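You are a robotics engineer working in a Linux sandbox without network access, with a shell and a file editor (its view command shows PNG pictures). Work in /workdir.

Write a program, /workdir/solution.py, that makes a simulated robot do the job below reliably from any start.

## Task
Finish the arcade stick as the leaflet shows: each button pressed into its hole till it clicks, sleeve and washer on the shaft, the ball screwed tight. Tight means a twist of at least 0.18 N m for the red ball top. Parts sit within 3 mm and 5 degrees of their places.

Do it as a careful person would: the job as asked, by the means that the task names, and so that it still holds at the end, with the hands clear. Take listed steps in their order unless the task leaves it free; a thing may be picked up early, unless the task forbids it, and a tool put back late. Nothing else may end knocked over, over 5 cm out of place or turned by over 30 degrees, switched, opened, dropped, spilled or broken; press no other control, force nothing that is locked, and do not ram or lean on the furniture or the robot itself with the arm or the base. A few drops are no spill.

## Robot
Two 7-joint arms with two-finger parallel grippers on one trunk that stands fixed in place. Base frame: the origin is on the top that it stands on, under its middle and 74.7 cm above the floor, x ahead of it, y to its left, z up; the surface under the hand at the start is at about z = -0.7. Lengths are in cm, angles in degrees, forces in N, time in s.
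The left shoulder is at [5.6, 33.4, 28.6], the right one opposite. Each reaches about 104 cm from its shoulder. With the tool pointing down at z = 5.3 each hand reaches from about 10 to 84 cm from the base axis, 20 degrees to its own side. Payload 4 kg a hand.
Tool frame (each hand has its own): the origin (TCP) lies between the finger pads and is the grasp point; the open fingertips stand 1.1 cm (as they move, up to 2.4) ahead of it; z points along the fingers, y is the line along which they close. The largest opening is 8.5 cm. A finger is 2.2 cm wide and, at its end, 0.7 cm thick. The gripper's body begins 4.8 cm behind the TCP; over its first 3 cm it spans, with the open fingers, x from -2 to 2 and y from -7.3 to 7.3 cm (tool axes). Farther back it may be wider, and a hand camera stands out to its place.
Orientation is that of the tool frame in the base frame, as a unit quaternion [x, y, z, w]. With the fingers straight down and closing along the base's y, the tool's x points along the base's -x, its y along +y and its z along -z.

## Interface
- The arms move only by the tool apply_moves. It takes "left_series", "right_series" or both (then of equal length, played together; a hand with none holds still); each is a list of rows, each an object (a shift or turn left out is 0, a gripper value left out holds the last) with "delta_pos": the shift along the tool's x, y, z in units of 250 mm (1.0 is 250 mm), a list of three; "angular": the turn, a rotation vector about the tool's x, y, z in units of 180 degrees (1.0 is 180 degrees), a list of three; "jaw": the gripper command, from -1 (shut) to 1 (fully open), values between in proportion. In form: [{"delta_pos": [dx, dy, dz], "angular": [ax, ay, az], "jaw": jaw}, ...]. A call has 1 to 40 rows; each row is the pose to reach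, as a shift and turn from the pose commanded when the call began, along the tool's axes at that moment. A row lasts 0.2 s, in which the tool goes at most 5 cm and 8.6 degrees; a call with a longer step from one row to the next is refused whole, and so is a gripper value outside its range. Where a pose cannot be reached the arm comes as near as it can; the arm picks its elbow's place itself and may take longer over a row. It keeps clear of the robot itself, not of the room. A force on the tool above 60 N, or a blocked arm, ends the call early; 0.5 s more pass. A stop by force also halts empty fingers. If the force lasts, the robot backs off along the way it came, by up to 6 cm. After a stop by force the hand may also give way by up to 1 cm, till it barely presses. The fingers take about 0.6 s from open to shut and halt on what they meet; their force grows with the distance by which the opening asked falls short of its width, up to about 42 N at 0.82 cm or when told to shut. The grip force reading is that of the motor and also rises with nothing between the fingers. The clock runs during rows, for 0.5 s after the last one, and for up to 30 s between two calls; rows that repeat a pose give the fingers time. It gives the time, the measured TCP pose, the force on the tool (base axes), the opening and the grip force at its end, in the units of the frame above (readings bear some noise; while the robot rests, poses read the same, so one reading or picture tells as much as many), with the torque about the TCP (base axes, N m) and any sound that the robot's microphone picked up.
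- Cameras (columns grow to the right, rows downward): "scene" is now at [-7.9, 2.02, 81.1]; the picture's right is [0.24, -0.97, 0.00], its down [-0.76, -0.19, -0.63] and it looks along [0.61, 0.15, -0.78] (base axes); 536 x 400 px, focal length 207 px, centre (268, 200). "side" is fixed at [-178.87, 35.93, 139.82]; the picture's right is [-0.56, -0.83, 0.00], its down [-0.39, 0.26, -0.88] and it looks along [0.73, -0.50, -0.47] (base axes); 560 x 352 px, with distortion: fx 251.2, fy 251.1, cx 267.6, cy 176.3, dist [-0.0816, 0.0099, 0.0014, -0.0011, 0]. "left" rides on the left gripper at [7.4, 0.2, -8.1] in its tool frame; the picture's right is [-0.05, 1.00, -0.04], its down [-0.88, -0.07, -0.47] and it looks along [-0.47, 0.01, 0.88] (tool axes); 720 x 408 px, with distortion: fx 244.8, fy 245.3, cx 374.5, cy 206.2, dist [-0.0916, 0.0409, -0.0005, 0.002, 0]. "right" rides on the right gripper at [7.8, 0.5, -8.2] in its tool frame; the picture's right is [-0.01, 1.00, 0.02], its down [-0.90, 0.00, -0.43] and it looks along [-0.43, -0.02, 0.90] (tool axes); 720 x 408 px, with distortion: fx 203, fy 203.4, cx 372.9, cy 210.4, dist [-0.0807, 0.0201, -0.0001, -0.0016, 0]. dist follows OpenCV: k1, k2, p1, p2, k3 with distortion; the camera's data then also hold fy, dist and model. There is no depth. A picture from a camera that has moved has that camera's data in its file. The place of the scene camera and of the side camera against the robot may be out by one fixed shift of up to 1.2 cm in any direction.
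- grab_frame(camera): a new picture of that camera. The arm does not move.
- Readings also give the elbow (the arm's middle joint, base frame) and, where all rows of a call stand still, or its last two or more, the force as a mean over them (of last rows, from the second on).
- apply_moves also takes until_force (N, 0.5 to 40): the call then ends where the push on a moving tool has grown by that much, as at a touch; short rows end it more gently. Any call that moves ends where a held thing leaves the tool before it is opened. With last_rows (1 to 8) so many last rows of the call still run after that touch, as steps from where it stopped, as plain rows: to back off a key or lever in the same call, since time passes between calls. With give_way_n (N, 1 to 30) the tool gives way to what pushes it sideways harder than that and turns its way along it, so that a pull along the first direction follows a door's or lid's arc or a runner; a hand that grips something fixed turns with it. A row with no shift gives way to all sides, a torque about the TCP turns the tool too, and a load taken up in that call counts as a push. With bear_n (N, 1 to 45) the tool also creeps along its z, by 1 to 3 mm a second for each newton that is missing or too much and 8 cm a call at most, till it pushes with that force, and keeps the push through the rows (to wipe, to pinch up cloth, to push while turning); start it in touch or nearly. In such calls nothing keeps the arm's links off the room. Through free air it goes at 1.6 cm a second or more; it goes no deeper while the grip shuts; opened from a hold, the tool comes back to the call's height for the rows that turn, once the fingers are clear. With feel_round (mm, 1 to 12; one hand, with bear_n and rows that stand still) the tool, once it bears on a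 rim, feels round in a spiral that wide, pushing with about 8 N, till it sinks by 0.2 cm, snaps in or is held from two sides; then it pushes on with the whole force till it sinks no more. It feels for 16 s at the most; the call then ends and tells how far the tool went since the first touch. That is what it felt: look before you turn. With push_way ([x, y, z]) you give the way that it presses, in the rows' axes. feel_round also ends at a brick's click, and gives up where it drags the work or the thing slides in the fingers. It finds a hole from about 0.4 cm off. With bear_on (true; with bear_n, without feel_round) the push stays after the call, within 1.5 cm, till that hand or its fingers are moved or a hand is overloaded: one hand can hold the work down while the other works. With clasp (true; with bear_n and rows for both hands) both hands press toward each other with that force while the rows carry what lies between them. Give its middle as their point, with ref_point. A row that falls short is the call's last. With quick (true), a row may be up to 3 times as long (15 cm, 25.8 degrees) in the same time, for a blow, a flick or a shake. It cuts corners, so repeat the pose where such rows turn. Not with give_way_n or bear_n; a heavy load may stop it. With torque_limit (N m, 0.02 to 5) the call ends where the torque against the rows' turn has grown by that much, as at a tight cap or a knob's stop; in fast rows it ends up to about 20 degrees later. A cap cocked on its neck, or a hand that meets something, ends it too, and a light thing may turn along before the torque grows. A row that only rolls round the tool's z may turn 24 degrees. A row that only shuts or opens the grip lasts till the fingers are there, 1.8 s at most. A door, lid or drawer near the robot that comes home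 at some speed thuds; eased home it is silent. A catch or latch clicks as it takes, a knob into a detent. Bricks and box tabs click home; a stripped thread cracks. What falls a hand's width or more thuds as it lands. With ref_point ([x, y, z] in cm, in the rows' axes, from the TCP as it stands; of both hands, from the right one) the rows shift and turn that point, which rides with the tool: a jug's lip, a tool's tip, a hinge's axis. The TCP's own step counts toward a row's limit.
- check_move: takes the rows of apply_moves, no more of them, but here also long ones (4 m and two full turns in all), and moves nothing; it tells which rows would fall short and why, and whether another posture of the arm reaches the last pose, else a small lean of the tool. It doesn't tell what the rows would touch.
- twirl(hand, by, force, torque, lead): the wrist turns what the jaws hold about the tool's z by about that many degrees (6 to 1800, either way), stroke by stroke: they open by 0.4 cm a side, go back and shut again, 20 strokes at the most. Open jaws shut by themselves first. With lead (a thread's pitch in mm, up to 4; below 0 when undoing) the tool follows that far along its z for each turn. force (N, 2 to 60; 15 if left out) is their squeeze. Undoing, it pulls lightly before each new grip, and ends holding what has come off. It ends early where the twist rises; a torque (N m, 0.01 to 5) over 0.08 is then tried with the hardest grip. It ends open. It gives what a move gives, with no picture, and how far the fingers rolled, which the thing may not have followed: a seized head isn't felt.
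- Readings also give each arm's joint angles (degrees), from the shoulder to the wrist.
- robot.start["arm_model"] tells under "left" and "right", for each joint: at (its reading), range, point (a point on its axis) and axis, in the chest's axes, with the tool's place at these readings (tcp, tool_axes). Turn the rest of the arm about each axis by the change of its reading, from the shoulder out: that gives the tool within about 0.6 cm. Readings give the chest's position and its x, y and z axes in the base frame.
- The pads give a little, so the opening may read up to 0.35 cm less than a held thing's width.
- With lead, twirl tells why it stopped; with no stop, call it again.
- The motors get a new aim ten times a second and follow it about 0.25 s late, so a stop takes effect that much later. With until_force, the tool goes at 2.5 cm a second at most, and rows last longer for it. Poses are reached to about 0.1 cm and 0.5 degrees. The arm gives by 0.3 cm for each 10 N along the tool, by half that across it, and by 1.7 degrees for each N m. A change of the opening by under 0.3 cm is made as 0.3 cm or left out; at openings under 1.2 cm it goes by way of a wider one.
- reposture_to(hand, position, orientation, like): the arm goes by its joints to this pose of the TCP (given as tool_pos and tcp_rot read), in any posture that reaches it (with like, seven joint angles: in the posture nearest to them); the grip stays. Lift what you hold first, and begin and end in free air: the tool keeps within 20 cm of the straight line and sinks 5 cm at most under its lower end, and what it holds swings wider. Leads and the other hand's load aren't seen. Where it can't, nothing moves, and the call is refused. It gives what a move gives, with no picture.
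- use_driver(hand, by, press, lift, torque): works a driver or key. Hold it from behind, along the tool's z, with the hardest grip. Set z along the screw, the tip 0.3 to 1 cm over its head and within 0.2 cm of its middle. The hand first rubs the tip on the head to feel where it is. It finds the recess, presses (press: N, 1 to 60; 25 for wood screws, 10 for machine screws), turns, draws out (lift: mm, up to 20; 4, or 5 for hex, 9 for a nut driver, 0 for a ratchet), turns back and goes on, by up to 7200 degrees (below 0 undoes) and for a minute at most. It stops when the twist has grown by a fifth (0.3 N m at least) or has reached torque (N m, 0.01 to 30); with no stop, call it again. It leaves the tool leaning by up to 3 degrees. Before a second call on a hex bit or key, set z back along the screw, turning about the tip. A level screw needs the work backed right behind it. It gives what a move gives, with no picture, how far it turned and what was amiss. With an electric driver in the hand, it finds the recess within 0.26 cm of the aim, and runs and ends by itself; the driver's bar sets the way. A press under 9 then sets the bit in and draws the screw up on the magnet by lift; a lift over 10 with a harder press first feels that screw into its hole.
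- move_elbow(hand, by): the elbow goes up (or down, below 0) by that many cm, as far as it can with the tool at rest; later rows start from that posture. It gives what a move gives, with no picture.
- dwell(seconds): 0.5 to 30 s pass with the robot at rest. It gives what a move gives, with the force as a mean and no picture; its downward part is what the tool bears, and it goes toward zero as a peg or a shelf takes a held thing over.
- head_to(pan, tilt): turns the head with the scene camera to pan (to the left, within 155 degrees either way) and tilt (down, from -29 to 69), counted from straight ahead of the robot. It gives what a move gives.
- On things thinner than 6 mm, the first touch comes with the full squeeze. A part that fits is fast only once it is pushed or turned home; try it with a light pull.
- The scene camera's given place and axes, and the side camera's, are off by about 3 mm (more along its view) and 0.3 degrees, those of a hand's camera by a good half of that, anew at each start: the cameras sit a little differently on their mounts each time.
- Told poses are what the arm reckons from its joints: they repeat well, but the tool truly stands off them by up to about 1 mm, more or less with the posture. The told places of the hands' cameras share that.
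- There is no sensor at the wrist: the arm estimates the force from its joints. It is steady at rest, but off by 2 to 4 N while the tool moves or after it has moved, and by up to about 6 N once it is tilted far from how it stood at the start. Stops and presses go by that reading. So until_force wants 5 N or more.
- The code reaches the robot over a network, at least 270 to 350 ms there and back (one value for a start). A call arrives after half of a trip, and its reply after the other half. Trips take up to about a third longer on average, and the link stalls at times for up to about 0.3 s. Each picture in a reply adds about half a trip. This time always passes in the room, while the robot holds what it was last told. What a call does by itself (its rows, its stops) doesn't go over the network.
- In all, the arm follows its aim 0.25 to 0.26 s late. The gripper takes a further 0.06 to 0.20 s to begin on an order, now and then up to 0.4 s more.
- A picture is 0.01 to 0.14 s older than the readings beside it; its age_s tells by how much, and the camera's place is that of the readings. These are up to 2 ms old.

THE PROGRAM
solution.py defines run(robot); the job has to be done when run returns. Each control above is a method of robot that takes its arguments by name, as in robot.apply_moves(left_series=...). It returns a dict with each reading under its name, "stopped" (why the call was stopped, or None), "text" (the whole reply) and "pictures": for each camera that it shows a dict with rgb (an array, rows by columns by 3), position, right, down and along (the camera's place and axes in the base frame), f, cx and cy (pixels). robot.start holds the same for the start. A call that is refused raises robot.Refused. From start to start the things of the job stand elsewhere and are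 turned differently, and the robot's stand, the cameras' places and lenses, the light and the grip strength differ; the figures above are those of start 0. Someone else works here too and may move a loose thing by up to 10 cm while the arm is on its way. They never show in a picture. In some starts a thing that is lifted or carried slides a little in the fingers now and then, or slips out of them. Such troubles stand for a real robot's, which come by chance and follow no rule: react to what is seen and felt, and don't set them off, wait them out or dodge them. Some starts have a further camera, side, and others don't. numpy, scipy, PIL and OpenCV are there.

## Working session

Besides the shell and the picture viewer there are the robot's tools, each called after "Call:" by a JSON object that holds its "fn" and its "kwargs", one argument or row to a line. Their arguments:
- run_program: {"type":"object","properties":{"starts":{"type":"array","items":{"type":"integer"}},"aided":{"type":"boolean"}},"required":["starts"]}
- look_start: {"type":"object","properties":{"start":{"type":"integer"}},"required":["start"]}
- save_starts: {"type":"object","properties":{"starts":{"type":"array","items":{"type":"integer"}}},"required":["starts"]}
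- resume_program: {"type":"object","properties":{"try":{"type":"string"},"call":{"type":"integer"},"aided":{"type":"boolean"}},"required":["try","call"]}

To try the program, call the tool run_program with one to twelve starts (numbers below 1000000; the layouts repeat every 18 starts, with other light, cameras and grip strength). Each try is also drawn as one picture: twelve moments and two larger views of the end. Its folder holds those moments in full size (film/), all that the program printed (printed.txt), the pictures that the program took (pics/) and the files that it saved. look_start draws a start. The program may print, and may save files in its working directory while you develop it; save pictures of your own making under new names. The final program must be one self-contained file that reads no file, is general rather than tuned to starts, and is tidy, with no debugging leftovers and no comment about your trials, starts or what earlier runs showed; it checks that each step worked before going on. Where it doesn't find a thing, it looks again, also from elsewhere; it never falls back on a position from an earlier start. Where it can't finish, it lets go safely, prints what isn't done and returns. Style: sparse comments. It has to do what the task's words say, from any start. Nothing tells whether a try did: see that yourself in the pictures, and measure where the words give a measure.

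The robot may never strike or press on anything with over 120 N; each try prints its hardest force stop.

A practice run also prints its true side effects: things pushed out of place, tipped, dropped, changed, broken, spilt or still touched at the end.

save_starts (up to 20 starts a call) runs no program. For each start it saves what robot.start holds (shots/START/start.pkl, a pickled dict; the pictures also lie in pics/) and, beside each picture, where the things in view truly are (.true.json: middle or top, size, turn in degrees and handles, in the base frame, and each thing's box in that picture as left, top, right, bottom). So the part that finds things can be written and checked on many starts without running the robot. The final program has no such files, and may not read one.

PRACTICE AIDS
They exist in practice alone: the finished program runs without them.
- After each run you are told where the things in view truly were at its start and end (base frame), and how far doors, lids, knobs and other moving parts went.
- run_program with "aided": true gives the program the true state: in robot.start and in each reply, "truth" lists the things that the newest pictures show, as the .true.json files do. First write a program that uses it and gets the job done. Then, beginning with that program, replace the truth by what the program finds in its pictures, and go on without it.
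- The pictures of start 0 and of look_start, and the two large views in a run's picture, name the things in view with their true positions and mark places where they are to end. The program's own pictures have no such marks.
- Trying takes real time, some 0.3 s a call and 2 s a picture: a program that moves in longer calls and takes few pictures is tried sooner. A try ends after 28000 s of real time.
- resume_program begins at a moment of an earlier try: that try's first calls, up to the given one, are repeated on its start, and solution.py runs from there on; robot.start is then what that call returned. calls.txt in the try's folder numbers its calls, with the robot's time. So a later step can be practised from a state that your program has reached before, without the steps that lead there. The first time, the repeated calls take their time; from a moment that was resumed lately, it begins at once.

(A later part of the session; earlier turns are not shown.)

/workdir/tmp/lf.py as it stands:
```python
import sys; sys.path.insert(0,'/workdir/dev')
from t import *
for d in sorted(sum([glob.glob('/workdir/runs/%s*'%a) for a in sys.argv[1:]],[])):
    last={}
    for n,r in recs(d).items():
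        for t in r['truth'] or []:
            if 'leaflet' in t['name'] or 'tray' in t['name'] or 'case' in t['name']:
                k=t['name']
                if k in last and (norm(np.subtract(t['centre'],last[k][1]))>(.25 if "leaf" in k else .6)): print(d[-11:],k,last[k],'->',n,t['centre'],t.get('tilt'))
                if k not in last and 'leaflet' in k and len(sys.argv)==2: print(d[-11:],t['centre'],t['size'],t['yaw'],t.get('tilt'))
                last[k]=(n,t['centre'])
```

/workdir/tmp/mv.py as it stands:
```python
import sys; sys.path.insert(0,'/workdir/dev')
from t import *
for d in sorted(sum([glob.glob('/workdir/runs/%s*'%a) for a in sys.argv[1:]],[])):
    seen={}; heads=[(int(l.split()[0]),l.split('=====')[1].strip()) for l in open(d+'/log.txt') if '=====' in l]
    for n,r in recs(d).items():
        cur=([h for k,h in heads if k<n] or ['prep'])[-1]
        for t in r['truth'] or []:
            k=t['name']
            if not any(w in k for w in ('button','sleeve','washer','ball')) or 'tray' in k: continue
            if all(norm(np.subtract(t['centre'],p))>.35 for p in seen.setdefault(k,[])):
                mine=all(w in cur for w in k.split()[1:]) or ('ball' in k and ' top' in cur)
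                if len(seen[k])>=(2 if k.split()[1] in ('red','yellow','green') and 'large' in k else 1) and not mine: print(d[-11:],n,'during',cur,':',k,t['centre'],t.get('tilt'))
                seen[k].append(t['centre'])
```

Call:
{"fn": "run_program", "kwargs": {
  "starts": [65,66,72,73,74,75,77,78,79,80],
  "aided": true
}}

```text
start 65: the program ran to its end; ended at 929 s after 389 calls; force stops 0; side effects: none; picture: runs/030_start65/film.png
truly, at the start (base frame, cm): arcade stick case middle [42.5, -0.2, 4.2], turned 133.0 degrees; shaft sleeve middle [59.6, -24.5, 2.0], turned -121.0 degrees; dust washer middle [68.0, -19.4, 1.3], turned -46.0 degrees; large red button middle [16.1, 9.6, 2.0], turned 121.0 degrees; large yellow button middle [27.8, 20.0, 2.0], turned 39.0 degrees; large green button middle [23.8, 22.8, 2.0], turned -65.0 degrees; large blue button middle [40.1, 26.3, 1.5], turned -30.0 degrees; large white button middle [18.4, 18.3, 2.0], turned -39.0 degrees; large red button middle [25.7, 11.8, 2.0], turned -34.0 degrees; large yellow button middle [31.1, 32.7, 1.5], turned 176.0 degrees; large green button middle [21.1, 5.4, 2.0], turned 81.0 degrees; small orange button middle [70.7, -7.5, 2.0], turned 19.0 degrees; small purple button middle [65.0, -14.1, 2.0], turned -60.0 degrees; small white button middle [59.2, -15.8, 2.0], turned -114.0 degrees; red ball top middle [74.2, -13.1, 2.0], turned 58.0 degrees; arcade stick leaflet middle [24.4, -21.5, 13.1], turned 153.0 degrees
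truly, at the end (base frame, cm): arcade stick case middle [42.5, -0.3, 4.2], turned 133.0 degrees; shaft sleeve middle [50.1, -5.8, 6.0], turned -72.0 degrees; dust washer middle [50.1, -5.8, 4.5], turned 2.0 degrees; large red button middle [43.9, -0.6, 4.0], turned 80.0 degrees; large yellow button middle [40.2, 1.4, 4.0], turned -78.0 degrees; large green button middle [38.3, 10.6, 4.0], turned -129.0 degrees; large blue button middle [35.2, 7.7, 4.0], turned -107.0 degrees; large white button middle [47.1, 2.3, 4.0], turned -121.0 degrees; large red button middle [43.3, 4.3, 4.0], turned 17.0 degrees; large yellow button middle [40.6, 7.2, 4.0], turned 35.0 degrees; large green button middle [37.4, 4.3, 4.0], turned 96.0 degrees; small orange button middle [35.9, -2.6, 4.0], turned 83.0 degrees; small purple button middle [33.2, 0.4, 4.0], turned 21.0 degrees; small white button middle [30.5, 3.3, 4.0], turned 24.0 degrees; red ball top middle [50.1, -5.8, 9.4], turned 71.0 degrees
done 14 sim 929 real 1108 cpu 55 MB 186

start 66: the program ran to its end; ended at 947 s after 397 calls; force stops 0; side effects: none; picture: runs/030_start66/film.png
truly, at the start (base frame, cm): arcade stick case middle [54.0, -2.1, 4.4], turned 52.0 degrees; shaft sleeve middle [68.1, -25.0, 2.2], turned -172.0 degrees; dust washer middle [73.5, -21.1, 1.5], turned 130.0 degrees; large red button middle [28.1, 18.0, 2.2], turned -122.0 degrees; large yellow button middle [27.6, 11.9, 2.2], turned -86.0 degrees; large green button middle [24.1, 7.3, 2.2], turned 104.0 degrees; large blue button middle [28.0, 3.9, 2.2], turned -43.0 degrees; large white button middle [35.4, 16.4, 2.2], turned -68.0 degrees; large red button middle [39.8, 20.5, 2.2], turned 126.0 degrees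; large yellow button middle [34.1, 24.0, 2.2], turned -105.0 degrees; large green button middle [33.3, 8.6, 2.2], turned 97.0 degrees; small orange button middle [62.0, -18.7, 2.2], turned -159.0 degrees; small purple button middle [68.1, -16.7, 2.2], turned 150.0 degrees; small white button middle [72.3, -9.8, 2.2], turned 179.0 degrees; red ball top middle [79.2, -18.1, 2.2], turned 10.0 degrees; arcade stick leaflet middle [32.7, -24.5, 13.3], turned 145.0 degrees
truly, at the end (base frame, cm): arcade stick case middle [54.0, -2.1, 4.4], turned 52.0 degrees; shaft sleeve middle [49.7, -10.4, 6.2], turned -119.0 degrees; dust washer middle [49.8, -10.4, 4.7], turned -163.0 degrees; large red button middle [53.9, -3.5, 4.2], turned 134.0 degrees; large yellow button middle [55.3, 0.5, 4.2], turned -124.0 degrees; large green button middle [64.1, 3.7, 4.2], turned 167.0 degrees; large blue button middle [60.7, 6.4, 4.2], turned 63.0 degrees; large white button middle [57.3, -6.2, 4.2], turned -42.0 degrees; large red button middle [58.7, -2.2, 4.2], turned 26.0 degrees; large yellow button middle [61.2, 0.9, 4.2], turned -41.0 degrees; large green button middle [57.8, 3.6, 4.2], turned 165.0 degrees; small orange button middle [50.8, 4.1, 4.2], turned -73.0 degrees; small purple button middle [53.2, 7.2, 4.2], turned 176.0 degrees; small white button middle [55.7, 10.3, 4.2], turned -88.0 degrees; red ball top middle [49.7, -10.4, 9.5], turned 45.0 degrees; arcade stick leaflet middle [32.7, -24.5, 13.3], turned 145.0 degrees
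done 14 sim 947 real 1154 cpu 57 MB 186

start 72: the program ran to its end; ended at 1000 s after 411 calls; force stops 0; side effects: none; picture: runs/030_start72/film.png
truly, at the start (base frame, cm): arcade stick case middle [55.6, -3.4, 3.7], turned 135.0 degrees; shaft sleeve middle [67.6, -29.2, 1.5], turned 140.0 degrees; dust washer middle [75.3, -26.8, 0.7], turned 137.0 degrees; large red button middle [31.1, 17.8, 1.4], turned -13.0 degrees; large yellow button middle [24.7, 11.3, 1.4], turned 139.0 degrees; large green button middle [36.6, 19.7, 1.4], turned -110.0 degrees; large blue button middle [39.0, 28.5, 1.4], turned 162.0 degrees; large white button middle [39.6, 16.3, 1.4], turned -3.0 degrees; large red button middle [31.3, 6.9, 1.4], turned -4.0 degrees; large yellow button middle [36.8, 10.8, 1.4], turned -4.0 degrees; large green button middle [43.8, 19.8, 1.4], turned -151.0 degrees; small orange button middle [77.1, -15.6, 1.4], turned 78.0 degrees; small purple button middle [64.4, -21.9, 1.4], turned -38.0 degrees; small white button middle [72.3, -19.6, 1.4], turned -65.0 degrees; red ball top middle [81.0, -24.1, 1.5], turned -43.0 degrees; arcade stick leaflet middle [33.4, -26.5, 12.5], turned 149.0 degrees
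truly, at the end (base frame, cm): arcade stick case middle [55.1, -4.0, 3.7], turned 132.0 degrees; shaft sleeve middle [62.6, -9.5, 5.5], turned -19.0 degrees; dust washer middle [62.6, -9.5, 3.9], turned 83.0 degrees; large red button middle [56.0, 0.6, 3.5], turned 22.0 degrees; large yellow button middle [53.3, 3.6, 3.5], turned 149.0 degrees; large green button middle [50.1, 0.7, 3.5], turned -128.0 degrees; large blue button middle [47.9, 4.1, 3.5], turned 76.0 degrees; large white button middle [59.7, -1.4, 3.5], turned 9.0 degrees; large red button middle [56.5, -4.3, 3.5], turned 2.0 degrees; large yellow button middle [52.8, -2.3, 3.5], turned -5.0 degrees; large green button middle [51.1, 6.9, 3.5], turned 139.0 degrees; small orange button middle [48.5, -6.2, 3.5], turned 153.0 degrees; small purple button middle [45.8, -3.2, 3.5], turned -70.0 degrees; small white button middle [43.2, -0.2, 3.5], turned -48.0 degrees; red ball top middle [62.7, -9.6, 8.8], turned -46.0 degrees; arcade stick leaflet middle [33.4, -26.5, 12.5], turned 149.0 degrees
done 14 sim 1000 real 1247 cpu 57 MB 184

start 73: the program ran to its end; ended at 949 s after 409 calls; force stops 0; side effects: none; picture: runs/030_start73/film.png
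truly, at the start (base frame, cm): arcade stick case middle [50.6, -8.2, 4.3], turned 133.0 degrees; shaft sleeve middle [70.6, -34.6, 2.1], turned -138.0 degrees; dust washer middle [76.2, -26.3, 1.4], turned -53.0 degrees; large red button middle [36.1, 14.6, 2.1], turned 167.0 degrees; large yellow button middle [27.5, 15.5, 2.1], turned -151.0 degrees; large green button middle [31.8, 11.5, 2.1], turned -113.0 degrees; large blue button middle [48.1, 23.2, 1.6], turned -124.0 degrees; large white button middle [30.7, 3.8, 2.1], turned 120.0 degrees; large red button middle [25.6, 8.6, 2.1], turned 61.0 degrees; large yellow button middle [48.5, 15.6, 1.6], turned -69.0 degrees; large green button middle [34.3, 19.2, 2.1], turned -142.0 degrees; small orange button middle [77.0, -14.6, 2.1], turned 139.0 degrees; small purple button middle [67.4, -26.6, 2.1], turned 130.0 degrees; small white button middle [72.0, -22.5, 2.1], turned -75.0 degrees; red ball top middle [79.1, -19.9, 2.1], turned -60.0 degrees; arcade stick leaflet middle [30.6, -26.6, 13.2], turned 128.0 degrees
truly, at the end (base frame, cm): arcade stick case middle [57.5, -1.9, 4.3], turned 126.0 degrees; shaft sleeve middle [64.4, -8.3, 6.1], turned -167.0 degrees; dust washer middle [64.4, -8.3, 4.6], turned -20.0 degrees; large red button middle [58.9, -2.4, 4.1], turned -134.0 degrees; large yellow button middle [56.5, 5.7, 4.1], turned -145.0 degrees; large green button middle [53.0, 3.2, 4.1], turned -105.0 degrees; large blue button middle [51.1, 6.7, 4.1], turned 151.0 degrees; large white button middle [62.4, 0.1, 4.1], turned 174.0 degrees; large red button middle [58.9, 2.5, 4.1], turned 112.0 degrees; large yellow button middle [55.4, 0.0, 4.1], turned -69.0 degrees; large green button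 middle [54.6, 9.3, 4.1], turned 139.0 degrees; small orange button middle [50.7, -3.5, 4.1], turned 122.0 degrees; small purple button middle [48.4, -0.3, 4.1], turned 102.0 degrees; small white button middle [46.0, 3.0, 4.1], turned 19.0 degrees; red ball top middle [64.5, -8.3, 9.4], turned -36.0 degrees; arcade stick leaflet middle [30.6, -26.6, 13.2], turned 128.0 degrees
done 14 sim 949 real 1141 cpu 56 MB 191

start 74: the program ran to its end; ended at 1027 s after 416 calls; force stops 0; side effects: none; picture: runs/030_start74/film.png
truly, at the start (base frame, cm): arcade stick case middle [56.9, -10.5, 4.0], turned 132.0 degrees; shaft sleeve middle [64.2, -41.0, 1.8], turned 44.0 degrees; dust washer middle [72.1, -37.1, 1.0], turned 88.0 degrees; large red button middle [31.6, 11.1, 1.7], turned 113.0 degrees; large yellow button middle [30.2, 2.6, 1.7], turned 93.0 degrees; large green button middle [26.1, 5.6, 1.7], turned -89.0 degrees; large blue button middle [42.4, 20.2, 1.7], turned -12.0 degrees; large white button middle [41.7, 7.9, 1.7], turned 61.0 degrees; large red button middle [35.5, 4.9, 1.7], turned 98.0 degrees; large yellow button middle [35.3, 16.4, 1.7], turned -136.0 degrees; large green button middle [45.3, 11.3, 1.7], turned -83.0 degrees; small orange button middle [74.7, -28.1, 1.7], turned -155.0 degrees; small purple button middle [67.4, -32.8, 1.7], turned -106.0 degrees; small white button middle [63.7, -34.2, 1.7], turned 40.0 degrees; red ball top middle [77.1, -33.6, 1.7], turned 139.0 degrees; arcade stick leaflet middle [28.4, -28.5, 12.8], turned 129.0 degrees
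truly, at the end (base frame, cm): arcade stick case middle [56.9, -10.5, 4.0], turned 132.0 degrees; shaft sleeve middle [64.4, -16.2, 5.8], turned 32.0 degrees; dust washer middle [64.4, -16.2, 4.2], turned 127.0 degrees; large red button middle [57.8, -6.0, 3.8], turned 156.0 degrees; large yellow button middle [54.6, -8.8, 3.8], turned 102.0 degrees; large green button middle [51.9, -5.9, 3.8], turned -137.0 degrees; large blue button middle [49.7, -2.5, 3.8], turned -73.0 degrees; large white button middle [61.5, -8.0, 3.8], turned 58.0 degrees; large red button middle [58.3, -10.9, 3.8], turned 92.0 degrees; large yellow button middle [55.1, -3.0, 3.8], turned 94.0 degrees; large green button middle [52.9, 0.4, 3.8], turned -153.0 degrees; small orange button middle [50.3, -12.7, 3.8], turned -135.0 degrees; small purple button middle [47.6, -9.7, 3.8], turned -116.0 degrees; small white button middle [44.9, -6.8, 3.8], turned 27.0 degrees; red ball top middle [64.4, -16.2, 9.1], turned 160.0 degrees; arcade stick leaflet middle [28.4, -28.5, 12.8], turned 129.0 degrees
done 14 sim 1027 real 1227 cpu 74 MB 187

start 75: the program ran to its end; ended at 968 s after 391 calls; force stops 0; side effects: none; picture: runs/030_start75/film.png
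truly, at the start (base frame, cm): arcade stick case middle [50.6, -4.0, 3.4], turned 41.0 degrees; shaft sleeve middle [57.1, -32.5, 1.2], turned 130.0 degrees; dust washer middle [65.4, -26.4, 0.5], turned 116.0 degrees; large red button middle [22.6, 11.2, 1.2], turned 174.0 degrees; large yellow button middle [39.7, 24.4, 1.2], turned 83.0 degrees; large green button middle [27.1, 17.4, 1.2], turned 3.0 degrees; large blue button middle [34.8, 16.9, 1.2], turned 164.0 degrees; large white button middle [30.1, 22.3, 1.2], turned 14.0 degrees; large red button middle [26.7, 3.9, 1.2], turned 83.0 degrees; large yellow button middle [48.9, 19.1, 0.7], turned 47.0 degrees; large green button middle [30.1, 12.5, 1.2], turned -10.0 degrees; small orange button middle [54.8, -23.1, 1.2], turned 1.0 degrees; small purple button middle [64.7, -15.1, 1.2], turned 128.0 degrees; small white button middle [61.7, -20.3, 1.2], turned -46.0 degrees; red ball top middle [69.9, -20.4, 1.2], turned -4.0 degrees; arcade stick leaflet middle [24.7, -22.5, 12.3], turned 123.0 degrees
truly, at the end (base frame, cm): arcade stick case middle [50.6, -4.0, 3.4], turned 41.0 degrees; shaft sleeve middle [44.8, -11.4, 5.2], turned 149.0 degrees; dust washer middle [44.8, -11.3, 3.7], turned 158.0 degrees; large red button middle [50.2, -5.4, 3.2], turned 132.0 degrees; large yellow button middle [52.3, -1.8, 3.2], turned -59.0 degrees; large green button middle [61.6, -0.2, 3.2], turned -103.0 degrees; large blue button middle [58.7, 3.0, 3.2], turned -165.0 degrees; large white button middle [53.0, -8.7, 3.2], turned -141.0 degrees; large red button middle [55.1, -5.0, 3.2], turned 56.0 degrees; large yellow button middle [58.1, -2.4, 3.2], turned 61.0 degrees; large green button middle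 [55.3, 0.9, 3.2], turned 51.0 degrees; small orange button middle [48.5, 2.6, 3.2], turned 91.0 degrees; small purple button middle [51.5, 5.3, 3.2], turned -153.0 degrees; small white button middle [54.6, 7.9, 3.2], turned -16.0 degrees; red ball top middle [44.8, -11.4, 8.6], turned 4.0 degrees; teal t-shirt middle [71.9, -57.1, 3.4], its own corners (two of the hem, then the upper outer ends) [[78.5, -50.4, -0.7], [72.3, -59.1, -0.8], [69.6, -42.1, 0.2], [81.0, -57.1, -0.9]], the middle of its top edge [61.5, -61.9, -0.5], 12% lying open
done 14 sim 968 real 1162 cpu 55 MB 185

start 77: the program ran to its end; ended at 976 s after 409 calls; force stops 0; side effects: none; picture: runs/030_start77/film.png
truly, at the start (base frame, cm): arcade stick case middle [54.5, -1.8, 4.1], turned -34.0 degrees; shaft sleeve middle [70.4, -32.9, 1.9], turned -98.0 degrees; dust washer middle [76.0, -24.9, 1.1], turned -38.0 degrees; large red button middle [24.9, 7.6, 1.9], turned -3.0 degrees; large yellow button middle [37.7, 12.0, 1.9], turned 128.0 degrees; large green button middle [27.1, 12.3, 1.9], turned -146.0 degrees; large blue button middle [42.5, 26.7, 1.4], turned 120.0 degrees; large white button middle [37.1, 21.1, 1.9], turned -16.0 degrees; large red button middle [28.7, 4.1, 1.9], turned 5.0 degrees; large yellow button middle [30.6, 19.1, 1.9], turned -65.0 degrees; large green button middle [34.1, 6.8, 1.9], turned 52.0 degrees; small orange button middle [68.4, -21.5, 1.9], turned -174.0 degrees; small purple button middle [63.4, -26.5, 1.9], turned -10.0 degrees; small white button middle [74.8, -12.4, 1.9], turned -24.0 degrees; red ball top middle [80.7, -20.5, 1.9], turned -139.0 degrees; arcade stick leaflet middle [34.1, -24.7, 13.0],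 turned 143.0 degrees
truly, at the end (base frame, cm): arcade stick case middle [54.8, -2.1, 4.1], turned -33.0 degrees; shaft sleeve middle [46.2, 1.5, 5.9], turned -111.0 degrees; dust washer middle [46.3, 1.5, 4.3], turned 9.0 degrees; large red button middle [53.4, -2.1, 3.9], turned 43.0 degrees; large yellow button middle [57.5, -3.1, 3.9], turned 133.0 degrees; large green button middle [61.5, -11.6, 3.9], turned -140.0 degrees; large blue button middle [63.9, -8.0, 3.9], turned 135.0 degrees; large white button middle [51.0, -5.7, 3.9], turned -89.0 degrees; large red button middle [55.1, -6.7, 3.9], turned 122.0 degrees; large yellow button middle [58.5, -8.9, 3.9], turned -95.0 degrees; large green button middle [60.9, -5.3, 3.9], turned 62.0 degrees; small orange button middle [60.7, 1.7, 3.9], turned -129.0 degrees; small purple button middle [64.1, -0.5, 3.9], turned -75.0 degrees; small white button middle [67.4, -2.7, 3.9], turned -78.0 degrees; red ball top middle [46.2, 1.5, 9.2], turned -53.0 degrees; arcade stick leaflet middle [34.1, -24.7, 13.0], turned 143.0 degrees
done 14 sim 976 real 1189 cpu 56 MB 184

start 78: the program ran to its end; ended at 925 s after 394 calls; force stops 0; side effects: none; picture: runs/030_start78/film.png
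truly, at the start (base frame, cm): arcade stick case middle [55.5, -9.1, 4.2], turned -133.0 degrees; shaft sleeve middle [68.1, -37.1, 2.0], turned 132.0 degrees; dust washer middle [72.8, -34.8, 1.2], turned -72.0 degrees; large red button middle [41.1, 17.6, 2.0], turned -178.0 degrees; large yellow button middle [35.1, 16.1, 2.0], turned -137.0 degrees; large green button middle [50.3, 18.6, 2.0], turned 81.0 degrees; large blue button middle [44.0, 13.8, 2.0], turned 128.0 degrees; large white button middle [29.9, 9.5, 2.0], turned -72.0 degrees; large red button middle [27.6, 16.4, 2.0], turned -35.0 degrees; large yellow button middle [43.6, 22.4, 2.0], turned 113.0 degrees; large green button middle [35.3, 9.2, 2.0], turned 14.0 degrees; small orange button middle [63.5, -33.4, 2.0], turned 64.0 degrees; small purple button middle [69.1, -30.7, 2.0], turned -14.0 degrees; small white button middle [76.2, -23.5, 2.0], turned 141.0 degrees; red ball top middle [79.4, -32.3, 2.0], turned -8.0 degrees; button tray middle [38.1, 15.1, 0.3], turned 115.0 degrees
truly, at the end (base frame, cm): arcade stick case middle [55.5, -9.1, 4.2], turned -132.0 degrees; shaft sleeve middle [60.4, -1.2, 6.0], turned 139.0 degrees; dust washer middle [60.4, -1.2, 4.4], turned -22.0 degrees; large red button middle [55.7, -7.7, 4.0], turned -146.0 degrees; large yellow button middle [48.2, -11.6, 4.0], turned -87.0 degrees; large green button middle [45.0, -14.2, 4.0], turned 142.0 degrees; large blue button middle [48.2, -17.1, 4.0], turned 169.0 degrees; large white button middle [52.5, -4.8, 4.0], turned -72.0 degrees; large red button middle [50.9, -8.7, 4.0], turned -135.0 degrees; large yellow button middle [54.0, -11.6, 4.0], turned 77.0 degrees; large green button middle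 [51.3, -14.5, 4.0], turned -54.0 degrees; small orange button middle [58.3, -15.5, 4.0], turned 80.0 degrees; small purple button middle [55.6, -18.5, 4.0], turned 6.0 degrees; small white button middle [52.9, -21.4, 4.0], turned 136.0 degrees; red ball top middle [60.4, -1.1, 9.3], turned 78.0 degrees; teal t-shirt middle [74.7, -61.7, 4.2], its own corners (two of the hem, then the upper outer ends) [[81.6, -55.3, 0.1], [75.1, -63.8, -0.1], [73.1, -46.6, 1.0], [83.8, -62.2, -0.1]], the middle of its top edge [64.1, -66.0, 0.3], 12% lying open
done 14 sim 925 real 1120 cpu 55 MB 185

start 79: the program ran to its end; ended at 957 s after 395 calls; force stops 0; side effects: none; picture: runs/030_start79/film.png
truly, at the start (base frame, cm): arcade stick case middle [45.6, -5.4, 3.5], turned 139.0 degrees; shaft sleeve middle [66.6, -31.8, 1.3], turned 111.0 degrees; dust washer middle [71.9, -24.6, 0.6], turned 119.0 degrees; large red button middle [24.6, 17.9, 1.3], turned -132.0 degrees; large yellow button middle [33.1, 10.1, 1.3], turned 6.0 degrees; large green button middle [32.1, 20.7, 1.3], turned -119.0 degrees; large blue button middle [27.4, 6.0, 1.3], turned -152.0 degrees; large white button middle [21.5, 12.3, 1.3], turned -80.0 degrees; large red button middle [37.9, 21.2, 1.3], turned 166.0 degrees; large yellow button middle [36.3, 16.4, 1.3], turned 173.0 degrees; large green button middle [34.9, 25.4, 1.3], turned 95.0 degrees; small orange button middle [59.4, -25.9, 1.3], turned 82.0 degrees; small purple button middle [70.5, -13.7, 1.3], turned -120.0 degrees; small white button middle [66.7, -21.7, 1.3], turned 47.0 degrees; red ball top middle [75.5, -16.5, 1.3], turned 57.0 degrees; arcade stick leaflet middle [27.9, -24.3, 12.4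], turned 133.0 degrees
truly, at the end (base frame, cm): arcade stick case middle [45.5, -5.6, 3.5], turned 138.0 degrees; shaft sleeve middle [53.6, -10.3, 5.3], turned 97.0 degrees; dust washer middle [53.6, -10.3, 3.8], turned 127.0 degrees; large red button middle [45.9, -1.0, 3.3], turned 178.0 degrees; large yellow button middle [42.9, 1.7, 3.3], turned 10.0 degrees; large green button middle [40.0, -1.5, 3.3], turned -166.0 degrees; large blue button middle [37.4, 1.6, 3.3], turned -146.0 degrees; large white button middle [49.8, -2.6, 3.3], turned -158.0 degrees; large red button middle [46.9, -5.8, 3.3], turned -167.0 degrees; large yellow button middle [43.0, -4.2, 3.3], turned 147.0 degrees; large green button middle [40.3, 4.8, 3.3], turned 55.0 degrees; small orange button middle [39.2, -8.5, 3.3], turned 115.0 degrees; small purple button middle [36.2, -5.9, 3.3], turned -177.0 degrees; small white button middle [33.2, -3.2, 3.3], turned 21.0 degrees; red ball top middle [53.6, -10.4, 8.7], turned 29.0 degrees
done 14 sim 957 real 1168 cpu 55 MB 186

start 80: the program ran to its end; ended at 975 s after 407 calls; force stops 0; side effects: none; picture: runs/030_start80/film.png
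truly, at the start (base frame, cm): arcade stick case middle [56.1, 3.6, 3.5], turned 140.0 degrees; shaft sleeve middle [71.7, -26.6, 1.3], turned -98.0 degrees; dust washer middle [76.7, -23.4, 0.5], turned -39.0 degrees; large red button middle [36.2, 23.9, 1.3], turned -18.0 degrees; large yellow button middle [33.3, 6.2, 1.3], turned 78.0 degrees; large green button middle [38.6, 18.5, 1.3], turned -151.0 degrees; large blue button middle [30.2, 20.8, 1.3], turned -29.0 degrees; large white button middle [37.5, 12.5, 1.3], turned 126.0 degrees; large red button middle [21.8, 5.4, 1.3], turned 56.0 degrees; large yellow button middle [29.5, 2.9, 1.3], turned -147.0 degrees; large green button middle [27.6, 12.9, 1.3], turned 36.0 degrees; small orange button middle [72.4, -19.5, 1.3], turned 10.0 degrees; small purple button middle [66.6, -22.9, 1.3], turned 78.0 degrees; small white button middle [77.6, -10.8, 1.3], turned -104.0 degrees; red ball top middle [81.8, -20.5, 1.3], turned 164.0 degrees; button tray middle [31.3, 13.4, -0.4], turned 143.0 degrees
truly, at the end (base frame, cm): arcade stick case middle [56.1, 3.6, 3.5], turned 140.0 degrees; shaft sleeve middle [64.3, -1.0, 5.3], turned -73.0 degrees; dust washer middle [64.4, -1.0, 3.7], turned -50.0 degrees; large red button middle [56.4, 8.2, 3.3], turned -66.0 degrees; large yellow button middle [53.6, 4.9, 3.3], turned 165.0 degrees; large green button middle [50.7, 13.8, 3.3], turned 150.0 degrees; large blue button middle [47.9, 10.6, 3.3], turned -31.0 degrees; large white button middle [60.3, 6.7, 3.3], turned 179.0 degrees; large red button middle [57.6, 3.4, 3.3], turned 70.0 degrees; large yellow button middle [53.3, 10.8, 3.3], turned -133.0 degrees; large green button middle [50.6, 7.5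, 3.3], turned 48.0 degrees; small orange button middle [49.8, 0.5, 3.3], turned 35.0 degrees; small purple button middle [46.8, 3.1, 3.3], turned 61.0 degrees; small white button middle [43.8, 5.7, 3.3], turned -144.0 degrees; red ball top middle [64.3, -1.0, 8.6], turned -161.0 degrees; arcade stick leaflet middle [32.8, -25.7, 12.4], turned 131.0 degrees
done 14 sim 974 real 1196 cpu 57 MB 185
```

```bash
cd /workdir; for d in runs/030_*; do echo "== $d"; grep -E 'MISHAP|EVENT|search|stand_up|touched|feel |above \[\]|seek_case' $d/log.txt | cut -c1-170 | head -14; done; python3 tmp/lf.py 030 030; python3 tmp/mv.py 030
```

```text
== runs/030_start65
9 24s seek_case [42.85 -0.20 4.32] 0.84
368 714s feel 4.12
== runs/030_start66
9 24s seek_case [54.35 -2.25 4.81] 0.93
376 733s feel 4.03
== runs/030_start72
9 25s seek_case [55.63 -3.30 3.46] 0.96
374 733s feel 4.03
386 769s feel 4.07
== runs/030_start73
9 24s seek_case [50.79 -8.25 4.70] 0.94
28 72s seek_case [57.63 -2.09 4.70] 0.94
280 540s feel -0.26
388 732s feel 4.01
== runs/030_start74
9 25s seek_case [57.01 -10.36 3.80] 0.95
240 492s above []
245 506s search [[0.73 [36.79 8.43 0.09] 0.00]]
395 809s feel 4.00
== runs/030_start75
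9 24s seek_case [50.48 -4.20 3.50] 0.98
370 748s feel 4.03
== runs/030_start77
9 24s seek_case [54.75 -1.97 4.24] 0.97
374 709s feel 4.23
386 744s feel 4.16
== runs/030_start78
9 20s seek_case [55.44 -9.04 3.77] 0.98
373 707s feel 4.00
== runs/030_start79
9 24s seek_case [45.84 -5.37 3.74] 0.87
373 737s feel 3.99
== runs/030_start80
9 21s seek_case [56.09 3.44 3.68] 0.96
386 754s feel 4.02
030_start73 arcade stick case (23, [50.6, -8.2, 4.3]) -> 25 [55.5, -3.7, 4.3] 0
030_start73 arcade stick case (25, [55.5, -3.7, 4.3]) -> 28 [57.5, -1.9, 4.3] 0
030_start73 arcade stick case (23, [50.6, -8.2, 4.3]) -> 25 [55.5, -3.7, 4.3] 0
030_start73 arcade stick case (25, [55.5, -3.7, 4.3]) -> 28 [57.5, -1.9, 4.3] 0
030_start77 arcade stick case (372, [54.5, -1.8, 4.1]) -> 384 [54.6, -2.1, 4.7] 3
030_start77 arcade stick case (384, [54.6, -2.1, 4.7]) -> 395 [54.9, -2.1, 4.1] 0
030_start77 arcade stick case (372, [54.5, -1.8, 4.1]) -> 384 [54.6, -2.1, 4.7] 3
030_start77 arcade stick case (384, [54.6, -2.1, 4.7]) -> 395 [54.9, -2.1, 4.1] 0
030_start72 384 during ball top : shaft sleeve [63.0, -9.0, 5.5] 0
030_start72 384 during ball top : dust washer [63.0, -9.0, 3.9] 0
030_start72 384 during ball top : large red button [56.2, 0.9, 3.5] 0
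030_start72 384 during ball top : large white button [59.9, -1.0, 3.5] 0
030_start72 384 during ball top : large red button [56.8, -4.0, 3.5] 0
030_start72 398 during ball top : dust washer [62.6, -9.5, 3.9] 0
030_start72 398 during ball top : large red button [56.0, 0.6, 3.5] 0
030_start72 398 during ball top : large yellow button [53.3, 3.6, 3.5] 0
030_start72 398 during ball top : large green button [50.1, 0.7, 3.5] 0
030_start72 398 during ball top : large white button [59.7, -1.4, 3.5] 0
030_start72 398 during ball top : large red button [56.5, -4.3, 3.5] 0
030_start72 398 during ball top : large yellow button [52.8, -2.3, 3.5] 0
030_start72 398 during ball top : large green button [51.1, 6.9, 3.5] 0
030_start72 398 during ball top : small orange button [48.5, -6.2, 3.5] 0
030_start72 398 during ball top : small purple button [45.8, -3.2, 3.5] 0
030_start72 400 during ball top : shaft sleeve [62.6, -9.5, 5.5] 0
030_start77 384 during ball top : shaft sleeve [46.0, 1.3, 7.0] 3
030_start77 384 during ball top : dust washer [46.0, 1.3, 5.4] 3
030_start77 384 during ball top : large red button [53.2, -2.1, 4.6] 3
030_start77 384 during ball top : large yellow button [57.3, -3.1, 4.4] 3
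030_start77 384 during ball top : large white button [50.8, -5.7, 4.6] 3
030_start77 384 during ball top : large red button [54.9, -6.7, 4.4] 3
030_start77 384 during ball top : small orange button [60.4, 1.7, 4.4] 3
030_start77 395 during ball top : shaft sleeve [46.2, 1.5, 5.9] 0
030_start77 395 during ball top : dust washer [46.3, 1.5, 4.3] 0
030_start77 395 during ball top : large red button [53.4, -2.1, 3.9] 0
030_start77 395 during ball top : large yellow button [57.5, -3.1, 3.9] 0
030_start77 395 during ball top : large green button [61.5, -11.6, 3.9] 0
030_start77 395 during ball top : large blue button [63.9, -8.0, 3.9] 0
030_start77 395 during ball top : large white button [51.0, -5.7, 3.9] 0
030_start77 395 during ball top : large red button [55.2, -6.7, 3.9] 0
030_start77 395 during ball top : large yellow button [58.5, -8.9, 3.9] 0
030_start77 395 during ball top : large green button [60.9, -5.3, 3.9] 0
030_start77 395 during ball top : small orange button [60.7, 1.7, 3.9] 0
030_start77 395 during ball top : small purple button [64.1, -0.5, 3.9] 0
030_start77 395 during ball top : small white button [67.4, -2.7, 3.9] 0
```

```bash
cd /workdir && for s in 77 72; do sed -n '/===== ball/,$p' runs/030_start$s/log.txt | cut -c1-190; awk '$1>=370 && $1<=400' runs/030_start$s/moves.txt | cut -c1-230; done
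```

```text
359 681s ===== ball top
359 681s candidates [[1.15 [80.72 -20.54 0.31]]]
359 681s plan right 1.18 twist 0.00 z [0.30 0.05 -0.95] gap 9.00 9.00 strain 0.03
362 686s above [[0.95 [80.74 -20.53 0.26]]]
362 686s plan right 1.96 twist -40.13 z [0.27 -0.16 -0.95] gap 9.00 0.59 strain 0.28
364 689s near [80.72 -20.50 0.37] [-0.02 0.02 0.11] [0.92 0.89] TRUTH-est [-0.02 0.00 -0.12] size [3.50 3.50 3.30] tilt 0 foot_top_z [0.20 3.50]
364 689s has_cap [0.39 0.22]
364 689s hole 0.00 [0.10 -0.98 0.19]
364 689s rivals 0.91 []
368 695s held [-0.62 -0.01 2.81] slide 0.00 0.86 0.86 TRUTH-est [0.01 0.05 -0.02] size [3.50 3.50 3.30] tilt 0 foot_top_z [0.20 3.50]
372 705s held [-0.62 -0.01 2.81] slide 0.00 0.77 0.77 TRUTH-est [-0.05 -0.07 -0.22] size [3.50 3.50 3.30] tilt 3 foot_top_z [9.80 13.30]
372 705s track_case [0.02 0.00 0.00] -0.04 0.85
374 709s feel 4.23
375 727s felt [-0.18 -0.15 4.09] None
375 727s inserted 4.09 0.49 [-9.80 2.30 9.90]
377 731s pull 0.30 0.07 [-6.00 0.90 7.70]
378 732s pull 0.45 0.07 [-6.70 1.80 4.60]
379 733s pull 0.60 0.07 [-5.60 3.50 2.00]
380 734s pull 0.75 0.07 [-5.00 2.90 -0.90]
381 735s pull 0.90 0.07 [-4.50 3.50 -3.20]
382 736s pull 1.05 0.08 [-4.20 3.80 -4.70]
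384 740s held [-0.62 -0.01 2.81] slide 0.00 0.77 0.77 TRUTH-est [-0.08 -0.06 -0.10] size [3.50 3.50 3.30] tilt 3 foot_top_z [9.10 12.70]
384 740s track_case [0.41 -0.42 -0.00] 0.31 0.61
386 744s feel 4.16
387 756s felt [-0.11 0.28 4.08] stopped in row 5 (right hand): it sank and bears again, or is held from two sides; the commanded pose is now the measured one
387 756s inserted 4.08 0.48 [-0.80 -0.80 0.90]
389 761s pull 0.30 0.12 [3.00 -1.20 -1.10]
390 762s pull 0.45 0.12 [3.80 -0.70 -2.70]
391 763s pull 0.60 0.12 [4.70 0.00 -6.30]
395 767s track_case [-0.12 0.21 -0.00] 0.09 0.88
395 767s in_place 0.94 [-0.02 -0.01 0.46] red TRUTH-est [-0.02 0.00 0.52] size [3.50 3.50 3.30] tilt 0 foot_top_z [8.10 11.50]
398 779s track_case [0.02 0.07 0.00] 0.04 0.84
402 836s twirl 0 720.00 [-0.06 -0.01 -0.17] None 
403 896s twirl 0 1440.00 [-0.03 -0.05 -0.46] None 
404 964s twirl 0 2078.00 [-0.09 0.04 -0.69] the twist at the wrist rose to the torque asked for 
406 966s track_case [0.03 0.01 0.00] 0.04 0.86
406 966s in_place 0.91 [-0.06 0.01 0.04] red TRUTH-est [-0.06 -0.06 -0.08] size [3.50 3.50 3.30] tilt 0 foot_top_z [7.60 10.90]
370 701.80 r apply 21 [53.00 -2.49 10.96] yaw 76 F [0.60 0.70 0.80] w 3.40 [2 44 -38 92 21 37 31]    
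371 704.60 r apply 10 [45.88 1.50 13.03] yaw 76 F [1.80 0.00 0.50] w 3.40 [9 38 -37 100 20 34 23]    
373 706.20 r apply 1 [45.91 1.50 12.78] yaw 76 F [1.20 -0.30 0.10] w 3.40 [10 38 -36 100 20 33 23]    
374 709.20 r apply 11 [45.83 1.55 11.32] yaw 76 F [0.70 -1.00 0.50] w 3.40 [10 39 -35 101 21 31 22] {'until_force': 7} stopped in row 11 (right hand): the force on the tool changed by as much as was asked; the commanded pose now l
375 726.60 r apply 5 [45.68 1.34 11.18] yaw 73 F [-9.80 2.30 9.90] w 3.40 [11 38 -34 103 20 29 20] {'bear_n': 8, 'feel_round': 3, 'push_way': [-0.30995738473144385, -0.004426392490120537, 0.950740146780374]}   
376 730.40 r apply 15 [45.56 1.61 11.10] yaw -17 F [-6.90 0.80 12.50] w 3.40 [63 38 20 96 6 39 -70]    
377 731.40 r apply 1 [45.56 1.61 11.10] yaw -17 F [-6.00 0.90 7.70] w 3.40 [63 38 20 96 6 40 -70]    
378 732.40 r apply 1 [45.56 1.61 11.10] yaw -17 F [-6.70 1.80 4.60] w 3.40 [63 38 20 96 6 40 -70]    
379 733.40 r apply 1 [45.56 1.61 11.10] yaw -17 F [-5.60 3.50 2.00] w 3.40 [63 38 20 96 6 40 -69]    
380 734.40 r apply 1 [45.56 1.61 11.10] yaw -17 F [-5.00 2.90 -0.90] w 3.40 [63 38 20 96 6 40 -69]    
381 735.40 r apply 1 [45.56 1.61 11.10] yaw -17 F [-4.50 3.50 -3.20] w 3.40 [63 38 20 96 6 40 -69]    
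382 736.30 r apply 1 [45.56 1.61 11.11] yaw -17 F [-4.20 3.80 -4.70] w 3.40 [63 38 20 96 6 40 -69]    
383 739.50 r apply 12 [46.12 0.99 12.22] yaw 76 F [-0.70 -0.60 -13.80] w 3.40 [11 37 -33 100 15 33 27]    
385 741.20 r apply 1 [46.18 1.20 12.08] yaw 76 F [-2.80 1.30 -12.20] w 3.40 [12 37 -32 101 15 31 27]    
386 744.10 r apply 8 [46.18 1.29 11.25] yaw 76 F [-0.20 -1.10 -0.70] w 3.40 [12 38 -31 102 16 30 26] {'until_force': 7} stopped in row 8 (right hand): the force on the tool changed by as much as was asked; the commanded pose now l
387 756.50 r apply 5 [46.17 1.29 11.17] yaw 76 F [-0.80 -0.80 0.90] w 3.40 [11 38 -32 101 15 30 27] {'bear_n': 8, 'feel_round': 3, 'push_way': [-0.31373733051533736, -0.012153107560400639, 0.9494320351756281]} stopped in row 5 (ri
388 760.30 r apply 15 [46.03 1.54 11.14] yaw -14 F [1.60 -2.70 4.60] w 3.40 [65 38 23 97 3 38 -64]    
389 761.30 r apply 1 [46.03 1.53 11.14] yaw -14 F [3.00 -1.20 -1.10] w 3.40 [65 38 23 97 3 38 -64]    
390 762.30 r apply 1 [46.03 1.53 11.14] yaw -14 F [3.80 -0.70 -2.70] w 3.40 [65 38 23 97 3 38 -64]    
391 763.30 r apply 1 [46.03 1.53 11.14] yaw -14 F [4.70 0.00 -6.30] w 3.40 [65 38 23 97 3 38 -64]    
392 764.30 r apply 1 [46.03 1.54 11.14] yaw -14 F [2.20 -2.20 2.60] w 3.40 [65 38 23 97 3 38 -64]    
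393 765.60 r apply 2 [45.95 1.64 11.15] yaw -14 F [0.90 -0.40 1.10] w 4.00 [65 38 23 97 3 38 -64]    
394 767.40 r apply 5 [45.97 1.66 16.69] yaw -14 F [0.90 0.60 0.40] w 4.00 [65 33 23 93 4 46 -63]    
396 773.40 r apply 22 [42.81 -59.33 34.01] yaw -35 F [1.00 0.80 2.10] w 4.00 [-9 21 39 77 -13 85 13]    
397 779.20 l apply 23 [46.15 1.50 16.46] yaw -38 F [-0.60 0.80 2.20] w 4.76 [42 34 7 85 -4 60 4]    
399 781.70 l apply 6 [46.27 1.55 11.10] yaw -38 F [0.60 0.30 1.50] w 4.76 [41 38 6 89 -5 52 5]    
400 783.30 l apply 2 [46.26 1.46 11.14] yaw -38 F [-0.10 -3.20 0.70] w 3.40 [41 38 6 89 -5 51 5]    
359 706s ===== ball top
359 706s candidates [[1.05 [81.04 -24.00 -0.34]]]
359 706s plan right 1.15 twist 0.00 z [0.31 0.04 -0.95] gap 9.00 9.00 strain 0.02
362 710s above [[0.93 [80.98 -24.05 -0.49]]]
362 710s plan right 1.62 twist 30.10 z [0.25 0.19 -0.95] gap 9.00 0.54 strain 0.09
364 713s near [80.99 -24.01 -0.29] [0.00 0.04 0.20] [0.88 0.89] TRUTH-est [0.01 -0.09 0.14] size [3.50 3.50 3.30] tilt 0 foot_top_z [-0.20 3.10]
364 713s has_cap [0.80 0.32]
364 713s hole 0.00 [0.18 -0.87 0.46]
364 713s rivals 0.89 []
368 719s held [-0.58 0.01 2.86] slide 0.15 0.74 0.90 TRUTH-est [0.01 -0.06 0.01] size [3.50 3.50 3.30] tilt 0 foot_top_z [-0.20 3.10]
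372 728s held [-0.58 0.01 2.86] slide 0.00 0.83 0.83 TRUTH-est [0.03 -0.04 0.00] size [3.50 3.50 3.30] tilt 0 foot_top_z [9.80 13.10]
372 728s track_case [-0.02 0.00 -0.00] -0.02 0.80
374 733s feel 4.03
375 750s felt [-0.12 -0.17 3.92] None
375 750s inserted 3.92 0.31 [1.30 1.20 9.20]
377 756s pull 0.30 0.07 [1.50 0.90 6.30]
378 757s pull 0.45 0.07 [2.80 1.50 3.20]
379 758s pull 0.60 0.07 [3.60 1.60 1.70]
380 759s pull 0.75 0.07 [5.00 2.10 -1.50]
381 760s pull 0.90 0.07 [5.60 2.20 -3.30]
382 761s pull 1.05 0.09 [4.50 2.30 -5.20]
384 764s held [-0.58 0.01 2.86] slide 0.00 0.42 0.42 TRUTH-est [-0.12 -0.23 -0.43] size [3.50 3.50 3.30] tilt 3 foot_top_z [9.40 12.90]
384 764s track_case [-0.14 -0.30 -0.00] -1.10 0.79
386 769s feel 4.07
387 786s felt [-0.45 -0.43 3.90] None
387 786s inserted 3.90 0.30 [1.80 -2.50 9.30]
389 791s pull 0.30 0.08 [1.70 -0.60 4.00]
390 792s pull 0.45 0.08 [2.90 -0.30 0.90]
391 794s pull 0.60 0.08 [1.70 -0.20 -0.40]
392 795s pull 0.75 0.08 [2.70 0.10 -3.30]
393 796s pull 0.90 0.08 [3.30 0.30 -4.80]
394 797s pull 1.05 0.09 [4.50 0.60 -8.20]
398 802s track_case [-0.31 -0.29 0.00] -1.17 0.66
398 802s in_place 0.90 [-0.02 -0.00 0.49] red TRUTH-est [0.02 -0.08 0.53] size [3.50 3.50 3.30] tilt 0 foot_top_z [7.70 11.10]
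400 805s track_case [0.02 0.05 -0.00] -0.22 0.77
404 862s twirl 0 720.00 [-0.08 -0.07 -0.12] None 
405 922s twirl 0 1440.00 [-0.03 -0.07 -0.13] None 
406 988s twirl 0 2070.00 [-0.04 -0.11 -0.14] the twist at the wrist rose to the torque asked for 
408 990s track_case [0.04 -0.05 -0.00] -0.10 0.65
408 990s in_place 0.80 [-0.00 0.01 0.04] red TRUTH-est [-0.01 -0.04 -0.07] size [3.50 3.50 3.30] tilt 0 foot_top_z [7.20 10.50]
370 725.10 r apply 15 [70.17 -8.65 12.30] yaw 54 F [-0.80 -1.50 0.60] w 3.44 [13 50 -4 64 -9 51 42]    
371 727.60 r apply 8 [63.18 -8.93 12.75] yaw 53 F [-2.00 -1.30 0.40] w 3.44 [13 42 -6 82 -10 41 42]    
373 729.50 r apply 1 [63.18 -8.94 12.42] yaw 53 F [-1.40 -1.30 1.10] w 3.44 [13 42 -6 82 -10 41 42]    
374 733.00 r apply 11 [63.13 -8.89 10.75] yaw 53 F [-0.70 -2.20 2.20] w 3.44 [13 43 -6 83 -10 38 42] {'until_force': 7} stopped in row 11 (right hand): the force on the tool changed by as much as was asked; the commanded pose now 
375 750.50 r apply 5 [62.99 -9.10 10.63] yaw 53 F [1.30 1.20 9.20] w 3.44 [12 43 -7 85 -9 36 42] {'bear_n': 8, 'feel_round': 3, 'push_way': [-0.3098379984978933, 0.004104291404689759, 0.9507805054158843]}   
376 754.40 r apply 15 [62.93 -8.63 10.55] yaw -37 F [0.50 0.60 9.40] w 3.44 [52 52 41 76 -18 51 -53]    
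377 755.50 r apply 1 [62.93 -8.63 10.55] yaw -37 F [1.50 0.90 6.30] w 3.44 [52 52 41 76 -18 51 -53]    
378 756.60 r apply 1 [62.93 -8.63 10.55] yaw -37 F [2.80 1.50 3.20] w 3.44 [52 52 41 76 -18 51 -53]    
379 757.70 r apply 1 [62.93 -8.63 10.55] yaw -37 F [3.60 1.60 1.70] w 3.44 [52 52 41 76 -18 51 -53]    
380 758.80 r apply 1 [62.93 -8.63 10.55] yaw -37 F [5.00 2.10 -1.50] w 3.44 [52 52 41 76 -18 51 -53]    
381 759.80 r apply 1 [62.93 -8.63 10.55] yaw -37 F [5.60 2.20 -3.30] w 3.44 [52 52 41 76 -18 51 -53]    
382 761.00 r apply 1 [62.85 -8.67 10.57] yaw -37 F [4.50 2.30 -5.20] w 3.44 [52 52 41 76 -18 52 -53]    
383 764.20 r apply 12 [63.14 -9.03 12.89] yaw 54 F [-1.50 -1.40 -0.20] w 3.44 [14 42 -4 81 -10 42 42]    
385 766.10 r apply 1 [62.62 -9.45 12.02] yaw 53 F [-1.30 -1.10 1.20] w 3.44 [13 42 -5 84 -11 39 43]    
386 768.90 r apply 9 [62.83 -9.33 10.79] yaw 54 F [-1.40 -1.30 2.40] w 3.44 [13 43 -5 84 -11 39 44] {'until_force': 7} stopped in row 9 (right hand): the force on the tool changed by as much as was asked; the commanded pose now li
387 786.40 r apply 5 [62.46 -9.79 10.62] yaw 53 F [1.80 -2.50 9.30] w 3.44 [12 43 -6 85 -10 37 43] {'bear_n': 8, 'feel_round': 3, 'push_way': [-0.30983799849789334, 0.004104291404689726, 0.9507805054158844]}   
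388 790.40 r apply 15 [62.36 -9.31 10.55] yaw -37 F [0.10 -1.00 7.60] w 3.40 [52 51 41 78 -19 49 -51]    
389 791.40 r apply 1 [62.36 -9.31 10.55] yaw -37 F [1.70 -0.60 4.00] w 3.40 [52 51 41 78 -19 49 -51]    
390 792.50 r apply 1 [62.35 -9.31 10.55] yaw -37 F [2.90 -0.30 0.90] w 3.40 [52 51 41 78 -19 49 -51]    
391 793.50 r apply 1 [62.36 -9.31 10.55] yaw -37 F [1.70 -0.20 -0.40] w 3.40 [52 51 41 78 -19 50 -51]    
392 794.70 r apply 1 [62.36 -9.31 10.55] yaw -37 F [2.70 0.10 -3.30] w 3.44 [52 51 41 78 -19 50 -51]    
393 795.80 r apply 1 [62.36 -9.31 10.55] yaw -37 F [3.30 0.30 -4.80] w 3.44 [52 51 41 78 -19 50 -51]    
394 796.80 r apply 1 [62.33 -9.33 10.56] yaw -37 F [4.50 0.60 -8.20] w 3.44 [52 51 41 78 -19 50 -51]    
395 798.00 r apply 1 [62.33 -9.33 10.55] yaw -37 F [-0.40 -1.00 6.20] w 3.44 [52 51 41 78 -19 50 -51]    
396 799.90 r apply 2 [62.33 -9.34 10.55] yaw -37 F [-1.30 -1.00 -0.70] w 4.09 [52 51 41 78 -19 50 -51]    
397 801.70 r apply 5 [62.18 -9.32 15.53] yaw -37 F [-1.10 -0.60 1.90] w 4.09 [52 47 42 75 -17 57 -52]    
399 805.30 r apply 10 [62.74 -9.53 16.12] yaw 23 F [-0.20 -1.50 0.90] w 4.68 [30 48 17 59 -13 73 8]    
```

```bash
cd /workdir && for d in runs/030_* runs/029_* runs/024_*; do echo -n "$(basename $d): "; grep -E ' inserted' $d/log.txt | tail -1 | awk '{printf "ins %s F%s | ", $4, $8}'; grep ' pull ' $d/log.txt | awk '{printf "%s:%s/%s ", $4,$5,$8}'; echo; done
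```

```text
030_start65: ins 4.09 F1.00] | 0.30:0.13/-3.60] 0.45:0.13/-6.50] 
030_start66: ins 4.01 F0.60] | 0.30:0.11/-3.50] 0.45:0.11/-7.70] 
030_start72: ins 3.90 F9.30] | 0.30:0.07/6.30] 0.45:0.07/3.20] 0.60:0.07/1.70] 0.75:0.07/-1.50] 0.90:0.07/-3.30] 1.05:0.09/-5.20] 0.30:0.08/4.00] 0.45:0.08/0.90] 0.60:0.08/-0.40] 0.75:0.08/-3.30] 0.90:0.08/-4.80] 1.05:0.09/-8.20] 
030_start73: ins 3.99 F-1.80] | 0.30:0.10/-2.50] 0.45:0.10/-6.70] 
030_start74: ins 3.97 F-0.10] | 0.30:0.15/-4.50] 0.45:0.16/-8.60] 
030_start75: ins 4.01 F1.50] | 0.30:0.12/-3.70] 0.45:0.12/-6.10] 
030_start77: ins 4.08 F0.90] | 0.30:0.07/7.70] 0.45:0.07/4.60] 0.60:0.07/2.00] 0.75:0.07/-0.90] 0.90:0.07/-3.20] 1.05:0.08/-4.70] 0.30:0.12/-1.10] 0.45:0.12/-2.70] 0.60:0.12/-6.30] 
030_start78: ins 3.97 F0.20] | 0.30:0.16/-2.00] 0.45:0.17/-7.30] 
030_start79: ins 3.95 F2.30] | 0.30:0.14/-1.30] 0.45:0.14/-2.80] 0.60:0.14/-7.30] 
030_start80: ins 4.00 F-0.10] | 0.30:0.10/-2.70] 0.45:0.10/-6.90] 
029_start63: ins 3.97 F2.90] | 0.30:0.12/-4.10] 0.45:0.12/-5.90] 0.60:0.12/-10.90] 
029_start64: ins 4.06 F1.20] | 0.30:0.14/-0.90] 0.45:0.14/-6.00] 0.60:0.14/-10.30] 
029_start65: ins 4.05 F9.10] | 0.30:0.08/6.70] 0.45:0.08/2.80] 0.60:0.08/0.80] 0.75:0.08/-2.60] 0.90:0.08/-4.80] 1.05:0.10/-7.60] 
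029_start66: ins 3.93 F0.60] | 0.30:0.12/-2.20] 0.45:0.12/-5.90] 0.60:0.14/-11.20] 
029_start67: ins 3.97 F2.60] | 0.30:0.11/-3.50] 0.45:0.11/-5.90] 0.60:0.13/-13.10] 
029_start68: ins 3.90 F0.80] | 0.30:0.14/-2.70] 0.45:0.14/-4.20] 0.60:0.14/-7.90] 
029_start69: ins 4.06 F1.60] | 0.30:0.11/-4.00] 0.45:0.11/-7.80] 
029_start71: ins 4.03 F1.10] | 0.30:0.10/-2.30] 0.45:0.11/-6.20] 
029_start76: ins 3.79 F1.60] | 0.30:0.12/-2.00] 0.45:0.12/-4.10] 0.60:0.12/-7.00] 
024_start54: ins 3.95 F3.80] | 0.30:0.15/-3.60] 0.45:0.15/-5.80] 0.60:0.15/-7.50] 
024_start55: ins 3.96 F11.20] | 0.30:0.09/7.80] 0.45:0.08/4.10] 0.60:0.08/2.60] 0.75:0.08/-1.60] 0.90:0.09/-5.20] 1.05:0.09/-10.70] 
024_start56: ins 4.02 F1.30] | 0.30:0.09/-2.20] 0.45:0.09/-3.50] 0.60:0.09/-9.40] 
024_start57: ins 4.01 F1.20] | 0.30:0.12/-4.20] 0.45:0.13/-6.80] 
024_start59: ins 4.01 F0.70] | 0.30:0.14/-2.40] 0.45:0.14/-4.20] 0.60:0.14/-7.80] 
024_start60: ins 4.00 F0.50] | 0.30:0.11/-3.90] 0.45:0.12/-7.70] 
024_start61: ins 3.94 F2.20] | 0.30:0.12/-3.10] 0.45:0.12/-7.20] 
024_start62: ins 3.94 F1.40] | 0.30:0.00/-2.90] 0.45:0.00/-5.00] 0.60:0.00/-5.90] 0.75:0.01/-8.10] 
```

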